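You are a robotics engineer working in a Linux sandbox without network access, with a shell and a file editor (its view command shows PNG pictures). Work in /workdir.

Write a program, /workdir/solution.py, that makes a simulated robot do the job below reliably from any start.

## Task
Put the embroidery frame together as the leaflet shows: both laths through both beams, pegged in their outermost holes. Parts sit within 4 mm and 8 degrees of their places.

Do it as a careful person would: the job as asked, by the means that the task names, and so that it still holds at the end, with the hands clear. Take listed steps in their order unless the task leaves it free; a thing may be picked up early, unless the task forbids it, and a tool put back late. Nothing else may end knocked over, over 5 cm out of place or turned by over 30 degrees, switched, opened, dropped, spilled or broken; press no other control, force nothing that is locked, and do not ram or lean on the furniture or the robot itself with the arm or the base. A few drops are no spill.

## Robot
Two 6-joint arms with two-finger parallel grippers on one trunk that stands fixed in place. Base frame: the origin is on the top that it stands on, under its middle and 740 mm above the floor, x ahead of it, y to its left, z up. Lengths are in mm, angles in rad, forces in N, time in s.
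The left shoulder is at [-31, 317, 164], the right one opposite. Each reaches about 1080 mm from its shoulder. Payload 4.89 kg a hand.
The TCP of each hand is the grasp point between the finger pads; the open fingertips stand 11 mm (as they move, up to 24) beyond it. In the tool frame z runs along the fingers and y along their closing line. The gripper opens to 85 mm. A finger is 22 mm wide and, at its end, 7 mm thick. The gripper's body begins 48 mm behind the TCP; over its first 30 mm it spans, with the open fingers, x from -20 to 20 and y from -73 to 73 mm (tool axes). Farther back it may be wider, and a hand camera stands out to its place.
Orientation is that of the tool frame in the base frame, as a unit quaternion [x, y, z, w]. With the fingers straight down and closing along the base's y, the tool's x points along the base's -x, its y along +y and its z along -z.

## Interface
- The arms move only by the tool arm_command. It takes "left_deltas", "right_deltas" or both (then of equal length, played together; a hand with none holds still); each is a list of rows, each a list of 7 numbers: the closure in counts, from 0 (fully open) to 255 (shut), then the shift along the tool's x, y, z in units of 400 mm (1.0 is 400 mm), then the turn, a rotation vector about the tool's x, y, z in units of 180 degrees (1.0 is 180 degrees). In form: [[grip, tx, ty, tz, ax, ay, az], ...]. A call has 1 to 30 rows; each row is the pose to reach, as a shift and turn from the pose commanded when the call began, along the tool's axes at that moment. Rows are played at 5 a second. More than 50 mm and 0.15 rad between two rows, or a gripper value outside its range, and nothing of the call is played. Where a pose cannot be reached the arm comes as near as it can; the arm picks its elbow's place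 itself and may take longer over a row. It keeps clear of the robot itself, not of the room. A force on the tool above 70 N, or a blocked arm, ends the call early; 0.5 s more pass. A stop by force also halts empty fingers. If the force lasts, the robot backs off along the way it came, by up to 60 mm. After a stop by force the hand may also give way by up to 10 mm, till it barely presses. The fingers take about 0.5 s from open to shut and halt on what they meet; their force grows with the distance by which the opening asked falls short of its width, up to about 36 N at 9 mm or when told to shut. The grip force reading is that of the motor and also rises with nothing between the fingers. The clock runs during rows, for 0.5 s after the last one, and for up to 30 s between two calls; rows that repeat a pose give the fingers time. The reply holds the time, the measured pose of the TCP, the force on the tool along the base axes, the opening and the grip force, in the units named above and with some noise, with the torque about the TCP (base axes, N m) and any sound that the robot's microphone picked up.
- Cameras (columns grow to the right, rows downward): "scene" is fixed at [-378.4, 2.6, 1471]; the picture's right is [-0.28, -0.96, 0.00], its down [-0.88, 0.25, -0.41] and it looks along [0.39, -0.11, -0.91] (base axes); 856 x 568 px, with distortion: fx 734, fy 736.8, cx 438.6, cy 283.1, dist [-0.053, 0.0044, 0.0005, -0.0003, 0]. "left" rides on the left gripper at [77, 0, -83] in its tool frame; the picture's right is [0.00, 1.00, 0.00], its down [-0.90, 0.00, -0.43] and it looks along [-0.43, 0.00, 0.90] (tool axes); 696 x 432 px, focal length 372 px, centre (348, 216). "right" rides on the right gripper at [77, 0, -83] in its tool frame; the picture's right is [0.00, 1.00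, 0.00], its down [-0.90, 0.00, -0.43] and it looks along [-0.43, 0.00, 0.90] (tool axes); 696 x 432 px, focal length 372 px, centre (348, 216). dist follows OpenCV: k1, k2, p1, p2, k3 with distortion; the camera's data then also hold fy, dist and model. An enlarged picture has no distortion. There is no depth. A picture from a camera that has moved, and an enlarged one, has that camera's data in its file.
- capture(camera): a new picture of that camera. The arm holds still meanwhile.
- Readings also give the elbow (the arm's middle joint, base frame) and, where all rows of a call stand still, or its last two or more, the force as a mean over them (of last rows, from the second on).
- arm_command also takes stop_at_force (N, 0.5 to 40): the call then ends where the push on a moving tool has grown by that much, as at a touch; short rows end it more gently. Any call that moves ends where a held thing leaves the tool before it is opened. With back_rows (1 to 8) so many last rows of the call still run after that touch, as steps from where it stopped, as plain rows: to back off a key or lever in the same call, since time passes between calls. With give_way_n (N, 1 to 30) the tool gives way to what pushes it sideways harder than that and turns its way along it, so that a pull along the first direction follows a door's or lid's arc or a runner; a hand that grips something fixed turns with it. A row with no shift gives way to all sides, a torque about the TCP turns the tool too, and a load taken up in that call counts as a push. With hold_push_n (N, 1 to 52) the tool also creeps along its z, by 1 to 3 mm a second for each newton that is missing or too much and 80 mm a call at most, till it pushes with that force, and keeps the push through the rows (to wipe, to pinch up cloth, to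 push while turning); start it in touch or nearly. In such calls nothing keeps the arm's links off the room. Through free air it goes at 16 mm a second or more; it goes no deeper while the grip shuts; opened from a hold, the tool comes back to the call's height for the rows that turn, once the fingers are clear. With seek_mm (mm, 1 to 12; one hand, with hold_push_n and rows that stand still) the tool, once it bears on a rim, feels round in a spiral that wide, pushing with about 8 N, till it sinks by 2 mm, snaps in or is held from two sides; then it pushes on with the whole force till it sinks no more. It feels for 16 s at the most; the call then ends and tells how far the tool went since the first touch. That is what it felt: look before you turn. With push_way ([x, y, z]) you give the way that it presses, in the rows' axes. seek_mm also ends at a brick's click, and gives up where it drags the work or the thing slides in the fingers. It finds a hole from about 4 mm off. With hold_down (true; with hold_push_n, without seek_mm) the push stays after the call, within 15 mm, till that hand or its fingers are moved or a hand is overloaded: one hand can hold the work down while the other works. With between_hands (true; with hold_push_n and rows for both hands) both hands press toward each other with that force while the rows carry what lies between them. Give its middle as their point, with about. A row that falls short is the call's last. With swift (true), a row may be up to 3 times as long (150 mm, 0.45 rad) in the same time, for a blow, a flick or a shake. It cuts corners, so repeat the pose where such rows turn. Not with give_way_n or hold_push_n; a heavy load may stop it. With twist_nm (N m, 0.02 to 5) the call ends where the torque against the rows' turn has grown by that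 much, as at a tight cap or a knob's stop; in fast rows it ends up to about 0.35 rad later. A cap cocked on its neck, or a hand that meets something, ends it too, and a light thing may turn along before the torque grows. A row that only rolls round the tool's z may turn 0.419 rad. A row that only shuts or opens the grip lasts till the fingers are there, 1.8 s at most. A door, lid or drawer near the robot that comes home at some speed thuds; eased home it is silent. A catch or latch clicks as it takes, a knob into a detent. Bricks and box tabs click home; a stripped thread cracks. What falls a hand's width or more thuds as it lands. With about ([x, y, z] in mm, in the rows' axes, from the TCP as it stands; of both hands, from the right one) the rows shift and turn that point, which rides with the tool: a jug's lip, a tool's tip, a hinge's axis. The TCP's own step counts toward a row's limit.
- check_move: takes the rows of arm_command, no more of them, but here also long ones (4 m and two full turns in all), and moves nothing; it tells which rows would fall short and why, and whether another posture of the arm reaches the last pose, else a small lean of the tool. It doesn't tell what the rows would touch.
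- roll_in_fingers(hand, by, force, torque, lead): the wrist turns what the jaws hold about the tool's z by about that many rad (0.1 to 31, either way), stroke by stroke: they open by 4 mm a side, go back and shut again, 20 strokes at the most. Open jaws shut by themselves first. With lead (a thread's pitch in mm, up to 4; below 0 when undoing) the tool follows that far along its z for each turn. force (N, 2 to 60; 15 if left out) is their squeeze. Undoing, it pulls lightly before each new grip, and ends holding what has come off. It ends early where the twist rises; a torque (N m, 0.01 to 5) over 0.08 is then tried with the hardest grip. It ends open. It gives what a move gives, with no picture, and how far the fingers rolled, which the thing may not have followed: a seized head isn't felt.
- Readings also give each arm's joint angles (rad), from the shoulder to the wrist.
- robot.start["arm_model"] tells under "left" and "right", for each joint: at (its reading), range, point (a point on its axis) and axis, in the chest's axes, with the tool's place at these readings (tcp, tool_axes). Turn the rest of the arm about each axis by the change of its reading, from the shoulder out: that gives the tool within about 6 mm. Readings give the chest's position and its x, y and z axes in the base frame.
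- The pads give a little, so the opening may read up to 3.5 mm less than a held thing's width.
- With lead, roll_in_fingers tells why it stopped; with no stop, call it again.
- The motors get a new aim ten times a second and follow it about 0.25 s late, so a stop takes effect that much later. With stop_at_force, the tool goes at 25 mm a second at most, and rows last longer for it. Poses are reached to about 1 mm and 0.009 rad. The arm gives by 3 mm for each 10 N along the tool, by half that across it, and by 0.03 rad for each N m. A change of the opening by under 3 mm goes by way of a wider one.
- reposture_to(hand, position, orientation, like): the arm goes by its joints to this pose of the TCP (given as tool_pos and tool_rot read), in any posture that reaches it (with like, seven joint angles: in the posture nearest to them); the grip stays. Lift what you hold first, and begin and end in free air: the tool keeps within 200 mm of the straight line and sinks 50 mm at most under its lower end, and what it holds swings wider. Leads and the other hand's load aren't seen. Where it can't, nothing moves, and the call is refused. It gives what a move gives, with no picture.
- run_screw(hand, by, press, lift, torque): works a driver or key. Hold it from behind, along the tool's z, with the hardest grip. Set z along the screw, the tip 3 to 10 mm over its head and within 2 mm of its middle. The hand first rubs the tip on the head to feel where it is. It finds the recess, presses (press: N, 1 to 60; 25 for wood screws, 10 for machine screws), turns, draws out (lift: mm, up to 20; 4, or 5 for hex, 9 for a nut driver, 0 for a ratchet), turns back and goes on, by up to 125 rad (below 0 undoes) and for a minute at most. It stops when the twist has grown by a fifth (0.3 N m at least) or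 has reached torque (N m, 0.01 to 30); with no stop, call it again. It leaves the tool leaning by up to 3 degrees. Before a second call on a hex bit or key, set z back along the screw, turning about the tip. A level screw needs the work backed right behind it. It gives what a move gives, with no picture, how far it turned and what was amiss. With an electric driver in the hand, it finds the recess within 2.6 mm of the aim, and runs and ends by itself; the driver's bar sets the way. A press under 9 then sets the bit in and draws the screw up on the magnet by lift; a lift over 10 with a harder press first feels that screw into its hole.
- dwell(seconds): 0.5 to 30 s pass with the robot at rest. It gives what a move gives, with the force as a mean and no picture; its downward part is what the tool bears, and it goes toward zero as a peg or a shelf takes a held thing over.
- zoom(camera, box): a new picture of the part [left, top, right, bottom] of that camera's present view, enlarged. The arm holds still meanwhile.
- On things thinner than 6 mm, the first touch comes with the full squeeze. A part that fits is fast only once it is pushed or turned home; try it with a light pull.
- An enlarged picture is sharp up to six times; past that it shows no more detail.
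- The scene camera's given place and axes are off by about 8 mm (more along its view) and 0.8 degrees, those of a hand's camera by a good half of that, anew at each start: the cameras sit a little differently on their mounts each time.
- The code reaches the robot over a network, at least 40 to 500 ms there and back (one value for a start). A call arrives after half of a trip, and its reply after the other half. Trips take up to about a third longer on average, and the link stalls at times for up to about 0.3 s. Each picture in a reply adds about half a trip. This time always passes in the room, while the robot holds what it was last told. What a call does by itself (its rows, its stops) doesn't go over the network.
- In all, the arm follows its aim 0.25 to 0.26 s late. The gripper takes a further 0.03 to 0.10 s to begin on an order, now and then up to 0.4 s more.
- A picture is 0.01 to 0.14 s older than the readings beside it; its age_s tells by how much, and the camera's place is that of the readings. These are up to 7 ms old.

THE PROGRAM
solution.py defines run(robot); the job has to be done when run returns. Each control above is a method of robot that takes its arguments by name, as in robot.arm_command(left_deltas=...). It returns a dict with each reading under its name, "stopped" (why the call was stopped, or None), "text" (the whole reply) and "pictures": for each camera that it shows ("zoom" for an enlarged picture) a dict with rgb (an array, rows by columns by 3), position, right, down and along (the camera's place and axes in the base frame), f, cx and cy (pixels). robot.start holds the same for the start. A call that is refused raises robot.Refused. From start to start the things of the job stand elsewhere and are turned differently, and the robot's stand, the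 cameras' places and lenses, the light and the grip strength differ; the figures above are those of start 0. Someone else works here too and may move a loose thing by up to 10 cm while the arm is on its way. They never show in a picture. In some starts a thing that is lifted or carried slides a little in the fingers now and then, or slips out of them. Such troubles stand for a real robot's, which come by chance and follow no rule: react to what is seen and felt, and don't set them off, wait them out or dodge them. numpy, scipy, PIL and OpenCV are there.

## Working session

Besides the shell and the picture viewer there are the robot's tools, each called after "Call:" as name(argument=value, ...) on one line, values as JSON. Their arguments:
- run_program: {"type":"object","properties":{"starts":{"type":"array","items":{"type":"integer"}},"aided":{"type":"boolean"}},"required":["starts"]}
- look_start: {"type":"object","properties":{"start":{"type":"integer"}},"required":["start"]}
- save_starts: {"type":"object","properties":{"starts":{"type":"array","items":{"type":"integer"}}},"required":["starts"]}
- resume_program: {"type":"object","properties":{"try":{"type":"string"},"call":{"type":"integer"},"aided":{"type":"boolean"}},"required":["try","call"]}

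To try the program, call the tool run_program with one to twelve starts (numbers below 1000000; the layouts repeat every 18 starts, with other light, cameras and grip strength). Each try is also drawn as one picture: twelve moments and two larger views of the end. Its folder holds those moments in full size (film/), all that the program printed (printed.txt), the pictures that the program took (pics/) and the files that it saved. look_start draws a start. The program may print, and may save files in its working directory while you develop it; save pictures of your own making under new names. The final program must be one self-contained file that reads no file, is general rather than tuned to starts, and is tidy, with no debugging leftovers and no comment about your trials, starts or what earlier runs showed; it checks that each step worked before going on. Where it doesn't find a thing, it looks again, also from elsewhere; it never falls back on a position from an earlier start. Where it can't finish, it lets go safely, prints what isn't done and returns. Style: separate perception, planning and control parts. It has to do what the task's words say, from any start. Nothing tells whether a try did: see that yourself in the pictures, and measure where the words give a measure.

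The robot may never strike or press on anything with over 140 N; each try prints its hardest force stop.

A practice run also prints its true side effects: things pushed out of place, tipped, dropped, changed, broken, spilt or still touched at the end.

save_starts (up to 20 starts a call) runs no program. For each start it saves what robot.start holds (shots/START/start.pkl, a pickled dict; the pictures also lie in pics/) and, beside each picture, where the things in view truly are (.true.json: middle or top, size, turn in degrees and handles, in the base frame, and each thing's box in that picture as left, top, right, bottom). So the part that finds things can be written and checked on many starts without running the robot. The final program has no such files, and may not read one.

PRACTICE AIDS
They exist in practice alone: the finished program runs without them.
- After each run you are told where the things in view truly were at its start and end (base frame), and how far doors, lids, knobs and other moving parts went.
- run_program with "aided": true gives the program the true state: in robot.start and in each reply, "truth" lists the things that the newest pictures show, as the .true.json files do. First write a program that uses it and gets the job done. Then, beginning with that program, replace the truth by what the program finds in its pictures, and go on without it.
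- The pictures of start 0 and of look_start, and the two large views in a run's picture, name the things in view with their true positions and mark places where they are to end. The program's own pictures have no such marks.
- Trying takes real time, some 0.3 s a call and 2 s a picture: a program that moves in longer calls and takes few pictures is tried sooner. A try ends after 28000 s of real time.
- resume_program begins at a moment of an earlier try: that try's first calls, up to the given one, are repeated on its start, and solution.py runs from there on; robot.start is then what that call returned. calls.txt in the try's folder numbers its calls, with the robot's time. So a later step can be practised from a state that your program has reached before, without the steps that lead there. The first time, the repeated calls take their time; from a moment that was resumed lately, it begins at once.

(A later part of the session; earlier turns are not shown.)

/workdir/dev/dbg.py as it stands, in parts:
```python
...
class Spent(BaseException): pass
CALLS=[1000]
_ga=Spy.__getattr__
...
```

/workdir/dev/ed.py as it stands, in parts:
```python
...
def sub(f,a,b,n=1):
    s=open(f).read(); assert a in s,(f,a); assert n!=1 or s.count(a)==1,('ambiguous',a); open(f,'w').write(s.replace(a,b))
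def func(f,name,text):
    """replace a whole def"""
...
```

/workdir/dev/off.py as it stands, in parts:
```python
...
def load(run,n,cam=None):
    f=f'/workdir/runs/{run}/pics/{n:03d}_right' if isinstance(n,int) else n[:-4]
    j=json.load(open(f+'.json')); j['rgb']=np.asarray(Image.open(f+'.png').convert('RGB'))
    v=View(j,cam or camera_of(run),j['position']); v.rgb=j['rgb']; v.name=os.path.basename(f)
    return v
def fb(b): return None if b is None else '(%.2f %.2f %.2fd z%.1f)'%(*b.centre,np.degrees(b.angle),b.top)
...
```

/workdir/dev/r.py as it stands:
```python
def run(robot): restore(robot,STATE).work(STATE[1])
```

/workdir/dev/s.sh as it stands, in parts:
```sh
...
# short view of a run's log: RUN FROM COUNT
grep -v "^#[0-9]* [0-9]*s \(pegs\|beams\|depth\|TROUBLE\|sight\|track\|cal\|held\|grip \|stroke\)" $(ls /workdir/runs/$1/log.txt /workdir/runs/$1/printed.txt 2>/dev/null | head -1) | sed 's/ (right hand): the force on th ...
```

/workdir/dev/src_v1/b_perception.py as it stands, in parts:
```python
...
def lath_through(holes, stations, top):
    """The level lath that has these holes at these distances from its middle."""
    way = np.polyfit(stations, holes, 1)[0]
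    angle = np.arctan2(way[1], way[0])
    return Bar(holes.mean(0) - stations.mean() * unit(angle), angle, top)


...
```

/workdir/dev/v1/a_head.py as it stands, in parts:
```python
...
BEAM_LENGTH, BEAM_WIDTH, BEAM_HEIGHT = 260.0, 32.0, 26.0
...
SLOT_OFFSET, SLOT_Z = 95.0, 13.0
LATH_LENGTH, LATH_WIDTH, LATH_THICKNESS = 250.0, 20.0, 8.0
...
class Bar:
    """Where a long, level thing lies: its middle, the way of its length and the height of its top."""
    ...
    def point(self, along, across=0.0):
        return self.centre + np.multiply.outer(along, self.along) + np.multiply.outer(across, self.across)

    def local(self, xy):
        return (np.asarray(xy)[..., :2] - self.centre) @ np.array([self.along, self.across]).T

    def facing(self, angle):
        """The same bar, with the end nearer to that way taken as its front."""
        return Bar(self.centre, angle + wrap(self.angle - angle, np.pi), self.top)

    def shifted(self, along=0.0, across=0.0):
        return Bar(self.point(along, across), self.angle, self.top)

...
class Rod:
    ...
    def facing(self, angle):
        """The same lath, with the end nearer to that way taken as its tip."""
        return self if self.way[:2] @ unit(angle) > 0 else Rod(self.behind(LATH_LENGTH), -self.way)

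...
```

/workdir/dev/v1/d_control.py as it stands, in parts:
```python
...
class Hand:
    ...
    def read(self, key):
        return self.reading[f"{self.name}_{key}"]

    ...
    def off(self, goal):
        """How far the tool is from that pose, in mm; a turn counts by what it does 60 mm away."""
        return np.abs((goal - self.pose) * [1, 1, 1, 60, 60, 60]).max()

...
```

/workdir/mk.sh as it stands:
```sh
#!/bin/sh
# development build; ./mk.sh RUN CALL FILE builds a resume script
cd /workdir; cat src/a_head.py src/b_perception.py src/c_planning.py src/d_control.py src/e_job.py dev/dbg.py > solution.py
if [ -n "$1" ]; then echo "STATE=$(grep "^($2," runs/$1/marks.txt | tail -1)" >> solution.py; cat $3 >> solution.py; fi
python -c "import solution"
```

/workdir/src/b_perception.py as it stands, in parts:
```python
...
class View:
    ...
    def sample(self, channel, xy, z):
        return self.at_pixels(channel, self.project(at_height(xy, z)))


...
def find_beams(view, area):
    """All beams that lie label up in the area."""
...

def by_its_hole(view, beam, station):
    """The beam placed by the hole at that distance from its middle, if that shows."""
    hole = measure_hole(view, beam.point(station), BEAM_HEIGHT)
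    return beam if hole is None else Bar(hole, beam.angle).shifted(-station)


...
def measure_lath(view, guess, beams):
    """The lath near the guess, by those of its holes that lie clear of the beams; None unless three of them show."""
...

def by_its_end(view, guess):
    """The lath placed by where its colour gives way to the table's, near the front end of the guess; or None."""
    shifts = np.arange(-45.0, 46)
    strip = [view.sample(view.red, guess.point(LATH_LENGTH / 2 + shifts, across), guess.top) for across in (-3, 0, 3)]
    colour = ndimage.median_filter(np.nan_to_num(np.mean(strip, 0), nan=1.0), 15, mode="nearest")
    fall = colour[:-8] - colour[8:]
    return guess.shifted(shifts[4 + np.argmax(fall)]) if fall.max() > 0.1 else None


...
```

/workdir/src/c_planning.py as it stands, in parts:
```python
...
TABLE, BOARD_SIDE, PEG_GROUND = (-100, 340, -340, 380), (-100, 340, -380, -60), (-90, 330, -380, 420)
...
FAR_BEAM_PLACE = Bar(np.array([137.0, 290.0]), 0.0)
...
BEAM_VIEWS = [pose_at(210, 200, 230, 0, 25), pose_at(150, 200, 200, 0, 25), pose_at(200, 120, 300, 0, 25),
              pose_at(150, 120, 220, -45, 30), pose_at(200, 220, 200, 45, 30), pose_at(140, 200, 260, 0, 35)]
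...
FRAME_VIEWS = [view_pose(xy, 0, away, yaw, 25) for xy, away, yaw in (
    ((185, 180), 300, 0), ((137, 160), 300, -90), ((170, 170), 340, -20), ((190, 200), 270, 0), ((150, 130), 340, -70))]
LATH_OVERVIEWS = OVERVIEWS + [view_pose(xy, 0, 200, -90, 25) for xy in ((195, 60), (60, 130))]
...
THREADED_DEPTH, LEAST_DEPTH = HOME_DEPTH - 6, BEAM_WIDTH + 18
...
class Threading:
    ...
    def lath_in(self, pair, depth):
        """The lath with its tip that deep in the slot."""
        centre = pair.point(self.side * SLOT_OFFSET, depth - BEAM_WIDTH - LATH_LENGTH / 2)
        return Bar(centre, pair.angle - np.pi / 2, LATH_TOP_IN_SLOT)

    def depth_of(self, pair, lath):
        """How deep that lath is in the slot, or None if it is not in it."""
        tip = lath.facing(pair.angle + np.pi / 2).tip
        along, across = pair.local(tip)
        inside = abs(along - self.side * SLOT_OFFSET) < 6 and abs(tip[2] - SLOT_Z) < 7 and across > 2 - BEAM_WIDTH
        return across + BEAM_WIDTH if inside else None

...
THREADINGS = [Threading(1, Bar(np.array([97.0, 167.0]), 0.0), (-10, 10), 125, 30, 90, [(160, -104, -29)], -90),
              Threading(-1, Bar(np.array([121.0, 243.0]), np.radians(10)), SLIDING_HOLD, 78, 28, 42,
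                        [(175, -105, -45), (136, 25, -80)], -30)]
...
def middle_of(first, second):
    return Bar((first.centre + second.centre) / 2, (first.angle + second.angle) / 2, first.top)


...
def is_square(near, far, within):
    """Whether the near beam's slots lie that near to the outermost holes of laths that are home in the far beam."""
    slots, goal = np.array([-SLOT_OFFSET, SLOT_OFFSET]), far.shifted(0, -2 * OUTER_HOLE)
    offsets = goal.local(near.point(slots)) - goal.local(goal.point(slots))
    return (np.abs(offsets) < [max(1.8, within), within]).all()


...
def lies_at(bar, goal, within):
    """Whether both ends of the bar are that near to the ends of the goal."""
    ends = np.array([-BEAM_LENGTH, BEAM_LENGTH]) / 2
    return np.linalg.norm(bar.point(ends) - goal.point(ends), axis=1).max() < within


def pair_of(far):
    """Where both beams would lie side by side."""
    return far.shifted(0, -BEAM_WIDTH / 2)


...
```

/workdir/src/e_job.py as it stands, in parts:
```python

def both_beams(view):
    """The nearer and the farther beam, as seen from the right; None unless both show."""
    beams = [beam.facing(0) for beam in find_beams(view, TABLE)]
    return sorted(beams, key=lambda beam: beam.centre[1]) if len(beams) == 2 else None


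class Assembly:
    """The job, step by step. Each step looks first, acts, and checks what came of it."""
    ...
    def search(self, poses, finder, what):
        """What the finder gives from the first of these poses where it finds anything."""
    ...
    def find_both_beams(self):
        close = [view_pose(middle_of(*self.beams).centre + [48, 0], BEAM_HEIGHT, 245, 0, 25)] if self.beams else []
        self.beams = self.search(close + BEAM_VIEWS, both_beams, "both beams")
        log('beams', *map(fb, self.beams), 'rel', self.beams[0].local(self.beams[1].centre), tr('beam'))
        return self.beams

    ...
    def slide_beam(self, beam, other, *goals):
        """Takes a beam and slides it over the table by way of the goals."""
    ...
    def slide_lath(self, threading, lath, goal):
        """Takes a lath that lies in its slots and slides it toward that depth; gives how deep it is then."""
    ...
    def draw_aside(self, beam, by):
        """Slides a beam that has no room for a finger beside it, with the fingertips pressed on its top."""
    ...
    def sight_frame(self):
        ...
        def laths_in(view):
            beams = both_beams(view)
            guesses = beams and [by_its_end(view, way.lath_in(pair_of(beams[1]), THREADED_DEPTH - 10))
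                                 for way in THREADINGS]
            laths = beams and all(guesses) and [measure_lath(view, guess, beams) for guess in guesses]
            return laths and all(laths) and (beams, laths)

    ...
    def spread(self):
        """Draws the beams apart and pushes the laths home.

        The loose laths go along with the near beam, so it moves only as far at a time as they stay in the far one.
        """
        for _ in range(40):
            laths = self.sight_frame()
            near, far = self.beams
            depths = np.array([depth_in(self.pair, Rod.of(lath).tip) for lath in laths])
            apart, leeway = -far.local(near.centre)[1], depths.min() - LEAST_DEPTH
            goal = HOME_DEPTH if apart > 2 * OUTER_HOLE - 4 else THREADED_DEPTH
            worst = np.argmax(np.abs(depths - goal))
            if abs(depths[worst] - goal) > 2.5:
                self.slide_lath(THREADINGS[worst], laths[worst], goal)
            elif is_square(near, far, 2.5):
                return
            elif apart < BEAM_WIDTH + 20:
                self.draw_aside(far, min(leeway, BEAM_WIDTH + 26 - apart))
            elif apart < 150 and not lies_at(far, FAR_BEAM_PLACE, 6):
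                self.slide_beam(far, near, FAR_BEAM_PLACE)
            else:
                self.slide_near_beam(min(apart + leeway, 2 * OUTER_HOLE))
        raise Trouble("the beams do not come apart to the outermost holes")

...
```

View /workdir/dev/m1.png

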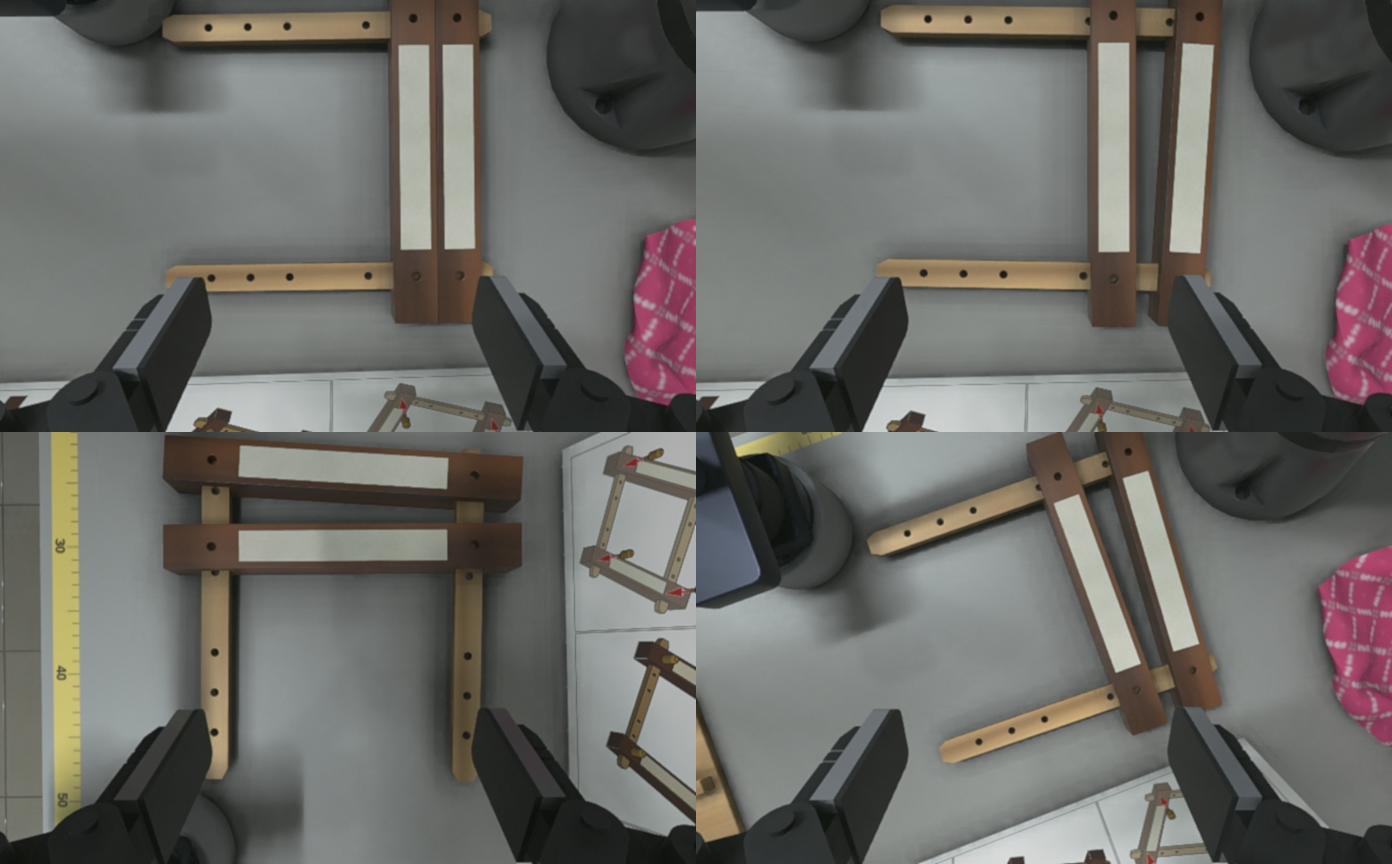

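```bash
cd /workdir && cat dev/ed.py && cat > dev/x.py <<'E'
exec(open('/workdir/dev/ed.py').read())
func(B,'by_its_end','''def by_its_end(view, guess):
    """The lath placed by where its colour gives way to the table's, near the front end of the guess; or None."""
    shifts, across = np.meshgrid(np.arange(-45.0, 46), np.arange(-9.0, 10))
    strip = np.nan_to_num(view.sample(view.red, guess.point(LATH_LENGTH / 2 + shifts, across), guess.top), nan=1.0)
    colour = ndimage.median_filter(np.percentile(strip, 75, axis=0), 15, mode="nearest")
    fall = colour[:-8] - colour[8:]
    return guess.shifted(shifts[0, 4 + np.argmax(fall)]) if fall.max() > 0.1 else None
''')
sub(E,'''

def both_beams(view):
    """The nearer and the farther beam, as seen from the right; None unless both show."""
    beams = [beam.facing(0) for beam in find_beams(view, TABLE)]
    return sorted(beams, key=lambda beam: beam.centre[1]) if len(beams) == 2 else None
''','')
sub(B,'''def by_its_hole(''','''def find_two_beams(view, area):
    """The nearer and the farther beam, as seen from the right; None unless both show."""
    beams = [beam.facing(0) for beam in find_beams(view, area)]
    return sorted(beams, key=lambda beam: beam.centre[1]) if len(beams) == 2 else None


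def by_its_hole(''')
sub(E,'self.search(close + BEAM_VIEWS, both_beams, "both beams")','self.search(close + BEAM_VIEWS, lambda view: find_two_beams(view, TABLE), "both beams")')
sub(E,'''            beams = both_beams(view)
            guesses = beams and [by_its_end(view, way.lath_in(pair_of(beams[1]), THREADED_DEPTH - 10))
                                 for way in THREADINGS]
''','''            beams = find_two_beams(view, TABLE)
            guesses = beams and [by_its_end(view, way.lath_through(beams, THREADED_DEPTH - 10)) for way in THREADINGS]
''')
sub(C,'''    def depth_of(self, pair, lath):''','''    def lath_through(self, beams, depth):
        """The lath with its tip that deep, in beams that may lie apart and askew."""
        slot = Bar(beams[1].point(self.side * SLOT_OFFSET), middle_of(*beams).angle)
        return self.lath_in(pair_of(slot.shifted(-self.side * SLOT_OFFSET)), depth)

    def depth_of(self, pair, lath):''')
sub(C,'''((185, 180), 300, 0), ((137, 160), 300, -90), ((170, 170), 340, -20), ((190, 200), 270, 0), ((150, 130), 340, -70))]''',
'''((200, 180), 325, 0), ((170, 170), 340, -20), ((137, 130), 340, -90), ((190, 200), 290, 0), ((150, 130), 340, -70))]''')
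sub(C,'''def pair_of(far):''','''def toward(bar, goal, most):
    """The goal, or a place like it that lies at most that far to the left of the bar."""
    return goal.shifted(0, min(0.0, goal.local(bar.centre)[1] + most))


def pair_of(far):''')
sub(E,'''            if abs(depths[worst] - goal) > 2.5:
                self.slide_lath(THREADINGS[worst], laths[worst], goal)
            elif is_square(near, far, 2.5):
                return
            elif apart < BEAM_WIDTH + 20:
                self.draw_aside(far, min(leeway, BEAM_WIDTH + 26 - apart))
            elif apart < 150 and not lies_at(far, FAR_BEAM_PLACE, 6):
                self.slide_beam(far, near, FAR_BEAM_PLACE)
            else:
''','''            far_goal = toward(far, FAR_BEAM_PLACE, max(0.0, leeway))
            if BEAM_WIDTH + 20 < apart < 170 and not (lies_at(far, far_goal, 6) and abs(far.angle) < 0.02):
                self.slide_beam(far, near, far_goal)
            elif abs(depths[worst] - goal) > 2.5:
                self.slide_lath(THREADINGS[worst], laths[worst], goal)
            elif is_square(near, far, 2.5):
                return
            elif apart <= BEAM_WIDTH + 20:
                self.draw_aside(far, min(leeway, BEAM_WIDTH + 26 - apart))
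            else:
''')
E
python dev/x.py && ./mk.sh 049_start10 132 dev/r.py && cat > dev/x.py <<'E'
exec(open('/workdir/dev/off.py').read())
vs=[load('052_start10',n) for n in (195,204,206,208,210,212)]
for v in vs:
    beams=find_two_beams(v,TABLE); print(v.name,beams and list(map(fb,beams)))
    if beams:
        for way in THREADINGS:
            g=way.lath_through(beams,THREADED_DEPTH-10); e=by_its_end(v,g); print('  ',fb(g),fb(e),e and fb(measure_lath(v,e,beams)))
E
python dev/x.py
```

```text
A,B,C,D,E='src/a_head.py','src/b_perception.py','src/c_planning.py','src/d_control.py','src/e_job.py'
def sub(f,a,b,n=1):
    s=open(f).read(); assert a in s,(f,a); assert n!=1 or s.count(a)==1,('ambiguous',a); open(f,'w').write(s.replace(a,b))
def func(f,name,text):
    """replace a whole def"""
    import re
    s=open(f).read(); m=re.search(r'^( *)def %s\(.*?(?=^\1(?:def |class |@|# )|^\S|\Z)'%name if False else r'^( *)def %s\('%name,s,re.M); assert m,name
    ind=len(m.group(1)); lines=s[m.start():].split('\n'); k=1
    while k<len(lines) and (not lines[k].strip() or len(lines[k])-len(lines[k].lstrip())>ind): k+=1
    while not lines[k-1].strip(): k-=1
    open(f,'w').write(s[:m.start()]+text.strip('\n')+'\n'+'\n'.join(lines[k:]))Traceback (most recent call last):
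  File "/workdir/dev/x.py", line 10, in <module>
    sub(E,'''
    ~~~^^^^^^
    
    
    ...<3 lines>...
        return sorted(beams, key=lambda beam: beam.centre[1]) if len(beams) == 2 else None
        ^^^^^^^^^^^^^^^^^^^^^^^^^^^^^^^^^^^^^^^^^^^^^^^^^^^^^^^^^^^^^^^^^^^^^^^^^^^^^^^^^^
    ''','')
    ^^^^^^^
  File "<string>", line 3, in sub
AssertionError: ('src/e_job.py', '\n\ndef both_beams(view):\n    """The nearer and the farther beam, as seen from the right; None unless both show."""\n    beams = [beam.facing(0) for beam in find_beams(view, TABLE)]\n    return sorted(beams, key=lambda beam: beam.centre[1]) if len(beams) == 2 else None\n')
Traceback (most recent call last):
  File "/workdir/dev/x.py", line 10, in <module>
    sub(E,'''
    ~~~^^^^^^
  File "<string>", line 3, in sub
AssertionError: ('src/e_job.py', '\n\ndef both_beams(view):\n    """The nearer and the farther beam, as seen from the right; None unless both show."""\n    beams = [beam.facing(0) for beam in find_beams(view, TABLE)]\n    return sorted(beams, key=lambda beam: beam.centre[1]) if len(beams) == 2 else None\n')
```

```bash
cd /workdir && head -8 src/e_job.py | cat -A | cut -c1-80 | head -8; python - <<'E'
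s=open('dev/x.py').read()
s=s.replace("sub(E,'''\n\ndef both_beams","sub(E,'''\ndef both_beams")
open('dev/x.py','w').write(s)
E
python dev/x.py && head -5 src/e_job.py && tail -5 src/d_control.py && ./mk.sh 049_start10 132 dev/r.py && cat > dev/x.py <<'E'
exec(open('/workdir/dev/off.py').read())
vs=[load('052_start10',n) for n in (195,204,206,208,210,212)]
for v in vs:
    beams=find_two_beams(v,TABLE); print(v.name,beams and list(map(fb,beams)))
    if beams:
        for way in THREADINGS:
            g=way.lath_through(beams,THREADED_DEPTH-10); e=by_its_end(v,g); print('  ',fb(g),fb(e),e and fb(measure_lath(v,e,beams)))
E
python dev/x.py
```

```text
$
def both_beams(view):$
    """The nearer and the farther beam, as seen from the right; None unless both
    beams = [beam.facing(0) for beam in find_beams(view, TABLE)]$
    return sorted(beams, key=lambda beam: beam.centre[1]) if len(beams) == 2 els
$
$
class Assembly:$


class Assembly:
    """The job, step by step. Each step looks first, acts, and checks what came of it."""

        picture = self.robot.capture(camera=self.name)["pictures"][self.name]
        self.camera = self.camera or Camera(picture, self.pose[:3])
        return View(picture, self.camera, self.pose[:3])


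195_right ['(137.59 234.45 0.22d z26.0)', '(137.48 266.83 0.20d z26.0)']
   (232.87 161.15 -89.79d z16.0) (232.84 169.15 -89.79d z16.0) (233.60 170.38 -89.76d z16.0)
   (42.87 160.51 -89.79d z16.0) (42.83 172.51 -89.79d z16.0) (43.09 170.20 -89.19d z16.0)
204_right ['(137.79 234.58 0.13d z26.0)', '(138.44 290.68 -3.52d z26.0)']
   (230.13 178.89 -91.69d z16.0) (230.25 182.89 -91.69d z16.0) (231.39 184.02 -91.10d z16.0)
   (40.49 190.56 -91.69d z16.0) (40.49 190.56 -91.69d z16.0) (41.64 188.09 -90.57d z16.0)
206_right ['(137.98 233.50 0.16d z26.0)', '(138.64 289.64 -3.52d z26.0)']
   (230.36 177.86 -91.68d z16.0) (230.51 182.86 -91.68d z16.0) (231.70 183.00 -91.22d z16.0)
   (40.72 189.51 -91.68d z16.0) (40.60 185.51 -91.68d z16.0) (41.83 187.03 -90.73d z16.0)
208_right ['(137.81 234.60 0.15d z26.0)', '(138.43 290.75 -3.50d z26.0)']
   (230.15 178.99 -91.68d z16.0) (230.30 183.99 -91.68d z16.0) (231.42 184.07 -91.13d z16.0)
   (40.51 190.60 -91.68d z16.0) (40.39 186.61 -91.68d z16.0) (41.66 188.09 -90.69d z16.0)
210_right ['(137.72 234.57 0.15d z26.0)', '(138.33 290.71 -3.52d z26.0)']
   (230.03 178.93 -91.68d z16.0) (230.15 182.92 -91.68d z16.0) (231.28 184.12 -91.16d z16.0)
   (40.39 190.58 -91.68d z16.0) None None
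212_right ['(137.97 233.77 0.14d z26.0)', '(138.50 289.86 -3.52d z26.0)']
   (230.20 178.08 -91.69d z16.0) (230.37 184.08 -91.69d z16.0) (231.56 183.26 -91.16d z16.0)
   (40.56 189.74 -91.69d z16.0) (40.47 186.74 -91.69d z16.0) (41.84 187.28 -90.77d z16.0)
```

Call:
resume_program(try="049_start10", call=132, aided=true)

```text
start 10: the program ran to its end; ended at 936 s after 460 calls; force stops 0; side effects: none; picture: runs/053_start10/film.png
truly, at the start (base frame, mm): frame beam middle [114.0, 134.0, 13.0], turned -86.0 degrees; frame beam middle [135.0, 301.0, 13.0], turned -88.0 degrees; frame lath middle [108.0, -160.0, 24.0], turned -90.0 degrees; frame lath middle [108.0, -212.0, 24.0], turned -90.0 degrees; brass peg middle [33.0, -270.0, 32.0], turned 90.0 degrees; brass peg middle [83.0, -270.0, 32.0], turned 90.0 degrees; brass peg middle [133.0, -270.0, 32.0], turned 90.0 degrees; brass peg middle [183.0, -270.0, 32.0], turned 90.0 degrees; frame leaflet middle [409.0, 105.0, 133.0], turned -89.0 degrees; yellow t-shirt middle [322.0, -444.0, 9.0], its own corners (two of the hem, then the upper outer ends) [[388.0, -323.0, 2.0], [381.0, -325.0, 16.0], [459.0, -425.0, 9.0], [468.0, -435.0, 10.0]], the middle of its top edge [226.0, -347.0, 23.0], 32% lying open
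truly, at the end (base frame, mm): frame beam middle [131.0, 110.0, 13.0], turned -92.0 degrees; frame beam middle [136.0, 290.0, 13.0], turned -92.0 degrees; frame lath middle [38.0, 203.0, 13.0], turned 178.0 degrees; frame lath middle [228.0, 197.0, 13.0], turned 179.0 degrees; brass peg middle [36.0, 113.0, 24.0], turned -30.0 degrees; brass peg middle [226.0, 107.0, 24.0], turned -89.0 degrees; brass peg middle [41.0, 293.0, 24.0], turned -31.0 degrees; brass peg middle [230.0, 287.0, 24.0], turned -90.0 degrees; frame leaflet middle [409.0, 105.0, 133.0], turned -89.0 degrees; pink scarf middle [345.0, 508.0, 18.0], its own corners [[384.0, 483.0, 1.0], [445.0, 590.0, 1.0], [250.0, 601.0, 1.0], [216.0, 441.0, 1.0]], 37% lying open
The frame is put together.
```

```bash
cd /workdir && cat runs/053_start10/log.txt | sed 's/ z26.0//g; s/ t[01]>/>/g; s/(right hand): the force on the tool changed by as much as//' | grep -v " grip \| held " | cut -c1-215 | head -90
```

```text
#132 0s MARK 5
#134 244s frame (136.70 233.45 0.12d) (136.55 265.52 0.16d) rel [  0.05 -32.06] [83.49 82.76] <137 233 13 y-90> <137 265 13 y-90> <42 175 12 y-180> <233 176 12 y-179>
#142 256s stroke 76.44771912369895 [ 0.4 -1.3 -0.4]
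#147 264s frame (136.69 233.45 0.10d) (136.38 265.59 0.08d) rel [  0.26 -32.14] [76.73 82.65] <137 233 13 y-90> <137 265 13 y-90> <42 175 12 y-180> <232 169 12 y-180>
#157 276s stroke 76.55595532901056 [-0.1  1.3  0.2]
#162 284s frame (136.83 233.28 0.11d) (136.40 265.53 0.02d) rel [  0.42 -32.24] [76.81 76.22] <137 233 13 y-90> <137 265 13 y-90> <43 168 12 y-180> <232 169 12 y-180>
#166 293s STOP right [135.30 265.20 49.50 | 0.11 0.11 -0.00] for [135.44 265.47 44.20 | -0.07 -0.11 0.00] 6  [ 0.4 -0.5  0.6]
#167 297s dragged [ 0.5 -5.9 14.5] [136.40 290.60 49.70 | 0.11 -0.11 0.11]
#170 302s OFF right [-0.07 0.20 -7.29 | -0.15 -0.04 0.15]
#172 303s frame (136.70 233.02 0.13d) (137.87 290.70 0.54d) rel [ -1.7  -57.67] [52.95 59.15] <137 233 13 y-90> <138 291 13 y-89> <41 176 12 y179> <232 172 12 y179>
#181 317s stroke 77.69701992533118 [ 1.   0.2 -1. ]
#186 325s NOT FOUND the laths in both beams [230.60 180.90 217.30 | 0.12 24.82 -0.03]
#188 327s frame (135.92 233.48 0.32d) (136.73 292.15 1.13d) rel [ -1.97 -58.64] [75.26 58.82] <136 234 13 y-90> <137 292 13 y-89> <40 176 12 y179> <230 196 12 y179>
#202 340s stroke 76.64922235620148 [ 1.  -0.3 -1. ]
#207 348s frame (134.88 233.99 -0.11d) (135.61 292.67 0.82d) rel [ -1.56 -58.67] [75.23 76.17] <135 234 13 y-90> <136 293 13 y-89> <39 194 12 y179> <229 196 12 y179>
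#220 365s frame (136.31 208.45 0.70d) (135.53 292.96 0.83d) rel [ -0.44 -84.51] [50.91 49.29] <137 208 13 y-89> <136 293 13 y-89> <42 168 12 y-180> <231 172 12 y-180>
#228 378s stroke 76.21296640990448 [-0.1  0.6 -1.1]
#233 386s frame (135.64 208.42 0.51d) (135.40 293.08 0.64d) rel [ -0.71 -84.66] [50.73 75.55] <136 209 13 y-90> <136 293 13 y-89> <41 195 13 y-180> <231 172 12 y180>
#242 400s stroke 77.87306262011892 [ 0.6  0.4 -0.7]
#247 408s frame (135.32 208.66 0.57d) (135.82 293.35 0.77d) rel [ -1.65 -84.68] [78.02 75.71] <136 209 13 y-89> <136 293 13 y-89> <40 195 13 y180> <230 200 13 y179>
#262 426s frame (137.29 183.63 1.00d) (135.80 293.41 0.76d) rel [   0.04 -109.79] [53.76 49.89] <138 184 13 y-89> <136 293 13 y-89> <42 169 13 y-179> <232 175 13 y-180>
#274 440s stroke 77.38251826490466 [-0.3 -0.3 -0.2]
#279 447s frame (136.93 183.86 0.94d) (135.94 293.65 0.76d) rel [  -0.46 -109.8 ] [53.55 77.03] <137 184 13 y-89> <136 293 13 y-89> <42 196 13 y-180> <232 175 13 y-180>
#287 460s stroke 77.37501870111097 [ 0.   0.1 -0.6]
#292 468s frame (137.51 183.94 0.99d) (136.58 293.85 0.91d) rel [  -0.82 -109.91] [77.07 77.08] <138 184 13 y-89> <137 294 13 y-89> <43 196 13 y-180> <233 199 13 y-180>
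#305 484s frame (138.57 156.84 1.00d) (136.63 293.78 0.91d) rel [  -0.23 -136.95] [50.14 50.11] <139 157 13 y-89> <137 294 13 y-89> <44 169 13 y-179> <234 172 13 y-179>
#316 498s stroke 76.96085379218724 [0.7 0.3 0.4]
#321 506s frame (138.70 157.08 1.03d) (136.64 294.06 0.95d) rel [  -0.21 -137.  ] [50.07 76.86] <139 157 13 y-89> <137 294 13 y-89> <43 196 13 y-179> <234 172 13 y-179>
#337 521s frame (138.51 156.78 1.00d) (136.63 289.63 0.05d) rel [   1.77 -132.85] [55.65 79.46] <139 157 13 y-89> <137 290 13 y-90> <43 196 13 y-179> <234 172 13 y-179>
#345 534s stroke 77.26894458662909 [ 0.2  0.5 -0.2]
#350 542s frame (138.72 157.21 1.05d) (136.68 290.04 0.03d) rel [   1.97 -132.82] [77.34 79.34] <139 157 13 y-89> <137 290 13 y-90> <44 196 13 y-179> <234 194 13 y-179>
#364 559s frame (136.91 129.66 0.17d) (136.75 289.69 0.09d) rel [  -0.09 -160.04] [49.75 55.25] <137 130 13 y-90> <137 290 13 y-90> <42 172 13 y180> <232 167 13 y-180>
#372 572s stroke 76.92935545740556 [ 0.2  0.3 -0.1]
#377 580s frame (136.81 129.83 0.20d) (136.00 290.01 0.15d) rel [   0.39 -160.18] [76.47 55.16] <137 130 13 y-90> <136 290 13 y-90> <42 172 13 y-180> <232 193 13 y-180>
#387 592s stroke 76.6574631642635 [-0.4 -0.6  0.1]
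#392 600s frame (137.04 129.78 0.20d) (135.91 289.99 0.00d) rel [   1.13 -160.21] [76.65 76.05] <137 130 13 y-90> <136 290 13 y-90> <41 193 13 y-180> <232 194 13 y-180>
#405 616s frame (136.14 110.09 -0.19d) (135.93 289.89 -0.01d) rel [   0.23 -179.8 ] [58.16 58.55] <136 110 13 y-90> <136 290 13 y-90> <41 175 13 y180> <231 175 13 y180>
#413 629s stroke 82.76100311957157 [0.3 0.9 0.3]
#418 637s frame (136.20 110.29 -0.29d) (136.98 290.13 0.04d) rel [  -0.92 -179.85] [82.66 58.49] <136 110 13 y-90> <137 290 13 y-90> <41 175 13 y180> <231 200 13 y180>
#429 650s stroke 83.13502911688055 [-0.1  0.6 -0.5]
#434 658s frame (135.61 111.18 -0.65d) (136.18 291.61 -0.71d) rel [   1.67 -180.43] [82.67 80.21] <136 111 13 y-91> <137 292 13 y-91> <41 200 13 y180> <231 200 13 y180>
#444 671s stroke 83.40804364468264 [ 1.8 -0.3  0.8]
#449 679s frame (135.09 111.29 -0.66d) (135.77 291.67 -0.74d) rel [   1.66 -180.37] [82.75 83.33] <135 111 13 y-91> <136 292 13 y-91> <40 203 13 y180> <230 200 13 y180>
#449 679s MARK 6
#451 683s pegs [array([  32.74, -269.99]), array([  81.85, -270.38]), array([ 132.87, -270.21]), array([ 182.49, -269.98])] [] <33 -270 32 y90> <83 -270 32 y90> <133 -270 32 y90> <183 -270 32 y90>
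#453 687s beams (135.00 111.33 -0.65d) (135.70 291.85 -0.75d) rel [ -1.33 180.52] <135 111 13 y-91> <136 292 13 y-91>
#455 691s depth 82.41021808230569 (230.19 200.02 -90.34d z16.0) <40 203 13 y180> <230 200 13 y180>
#463 714s hole [230.77 289.51] [230.69 290.61] tip [230.52 268.32  42.12] <33 -270 32 y90> <83 -270 32 y90> <133 -270 32 y90> <231 268 63 y-90>
#466 720s STOP right [230.30 282.10 54.90 | -89.82 30.00 -0.05] for [230.35 282.63 50.40 | -90.00 29.69 0.00] 7  [-0.3 -0.7  1. ]
#466 720s    in [-0.45 -0.99  0.12] [-0.3 -0.7  1. ]
#472 731s STOP right [231.10 288.90 71.00 | -89.82 30.00 -0.05] for [230.85 289.07 65.28 | -89.95 29.52 -0.17] 8  [0.3 0.3 0.6]
#472 731s proud -0.11140461006964131 [0.3 0.3 0.6] <33 -270 32 y90> <83 -270 32 y90> <133 -270 32 y90> <230 288 23 y-90>
#473 732s MARK 7
#475 740s OFF right [2.30 -0.90 -6.90 | -0.14 -0.64 0.21]
#477 741s pegs [array([  32.94, -270.09]), array([  82.19, -270.43]), array([ 133.05, -270.32])] [array([ 182.77, -270.07])] <33 -270 32 y90> <83 -270 32 y90> <133 -270 32 y90> <230 288 24 y-90>
#479 745s beams (134.74 111.37 -0.64d) (135.07 291.12 -1.20d) rel [ -1.66 179.74] <135 111 13 y-91> <136 291 13 y-91>
#481 749s depth 82.98329554876204 (39.95 203.09 -90.22d z16.0) <40 203 13 y180> <230 199 13 y180>
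#490 771s hole [ 40.21 292.74] [ 40.09 293.1 ] tip [ 57.2  282.14  42.16] <33 -270 32 y90> <83 -270 32 y90> <58 282 64 y-30> <230 288 24 y-90>
#496 780s STOP right [46.60 289.50 55.00 | -30.08 29.91 -0.12] for [47.47 289.62 51.55 | -30.00 30.01 0.01] 7  [0.  1.  0.4]
#496 780s    in [ 0.44  0.33 -0.31] [0.  1.  0.4]
#502 791s STOP right [42.50 292.00 71.20 | -30.08 29.91 -0.12] for [43.31 292.41 65.44 | -29.92 30.08 0.12] 8  [-0.5  0.8  1. ]
#502 791s proud 0.08859538993036153 [-0.5  0.8  1. ] <33 -270 32 y90> <83 -270 32 y90> <41 293 23 y-30> <230 288 24 y-90>
#503 792s MARK 8
#506 798s pegs [array([  32.88, -270.04]), array([  82.22, -270.33])] [array([ 132.95, -270.12]), array([ 182.85, -270.01])] <33 -270 32 y90> <83 -270 32 y90> <41 293 24 y-30> <230 288 24 y-90>
#508 802s beams (134.82 111.16 -0.66d) (135.24 291.02 -1.26d) rel [ -1.65 179.85] <135 111 13 y-91> <136 291 13 y-91>
#523 819s beams (131.10 111.16 -1.80d) (135.50 291.06 -1.25d) rel [ -1.26 179.96] <131 111 13 y-92> <136 291 13 y-91>
#533 841s hole [226.09 107.28] [226.05 108.17] tip [226.83  85.8   42.82] <33 -270 32 y90> <227 85 64 y-90> <41 293 24 y-30> <230 288 24 y-90>
#539 850s STOP right [226.90 100.10 55.40 | -90.23 29.84 0.23] for [226.87 99.93 51.18 | -90.00 29.73 0.32] 7  [0.2 0.6 0.6]
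#539 850s    in [ 0.64 -0.05 -0.19] [0.2 0.6 0.6]
#545 861s STOP right [227.20 107.20 71.10 | -90.09 30.18 0.02] for [226.58 106.68 65.36 | -89.91 29.83 -0.02] 8  [0.8 0.5 0.4]
#545 861s proud -0.011404610069646992 [0.8 0.5 0.4] <33 -270 32 y90> <227 106 24 y-90> <41 293 24 y-31> <230 287 24 y-90>
#546 862s MARK 9
#549 870s pegs [array([  32.64, -269.77])] [array([  82.61, -269.91]), array([ 132.75, -269.92]), array([ 182.68, -269.89])] <33 -270 32 y90> <227 106 24 y-90> <41 293 24 y-31> <230 287 24 y-90>
#551 874s beams (130.97 110.17 -2.26d) (135.32 290.41 -1.58d) rel [ -2.77 180.27] <131 110 13 y-92> <136 290 13 y-92>
#564 889s beams (130.62 110.45 -1.71d) (135.46 290.43 -1.56d) rel [ -0.53 180.04] <131 110 13 y-92> <136 290 13 y-92>
#575 911s hole [ 35.71 112.78] [ 35.67 113.29] tip [ 54.78 103.87  42.52] <55 104 64 y-30> <226 107 24 y-89> <41 293 24 y-31> <230 287 24 y-90>
#578 917s STOP right [42.00 109.50 55.20 | -30.07 29.94 0.25] for [41.39 108.86 51.38 | -30.20 29.81 0.35] 7  [ 0.4 -0.7 -0.1]
#578 917s    in [ 0.63 -0.25 -0.1 ] [ 0.4 -0.7 -0.1]
#583 926s STOP right [38.50 112.60 71.20 | -29.94 30.16 -0.22] for [37.66 112.14 65.05 | -30.00 30.01 -0.02] 7  [0.2 0.  1.9]
#583 926s proud 0.08859538993036153 [0.2 0.  1.9] <36 113 23 y-30> <226 107 24 y-89> <41 293 24 y-31> <230 287 24 y-90>
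#584 928s MARK 10
#587 932s beams (130.51 110.07 -1.54d) (135.30 290.34 -1.58d) rel [ -0.04 180.34] <131 110 13 y-92> <136 290 13 y-92>
#589 933s corners [None, None, None, None] [array([230.27, 287.72]), array([ 40.34, 292.96]), array([225.47, 107.52]), array([ 35.54, 112.62])]
#591 935s corners [array([229.54, 287.13]), array([ 40.88, 292.63]), array([225.68, 107.41]), array([ 35.34, 112.4 ])] [array([230.27, 287.72]), array([ 40.34, 292.96]), array([225.47, 107.52]), array([ 35.54, 112.6
```

```bash
cd /workdir && sed -i 's/CALLS=\[1000\]/CALLS=[1500]/' dev/dbg.py && ./mk.sh && tail -2 solution.py
```

```text
Assembly.work=work
def run(robot): Assembly(spy(robot)).work()
```

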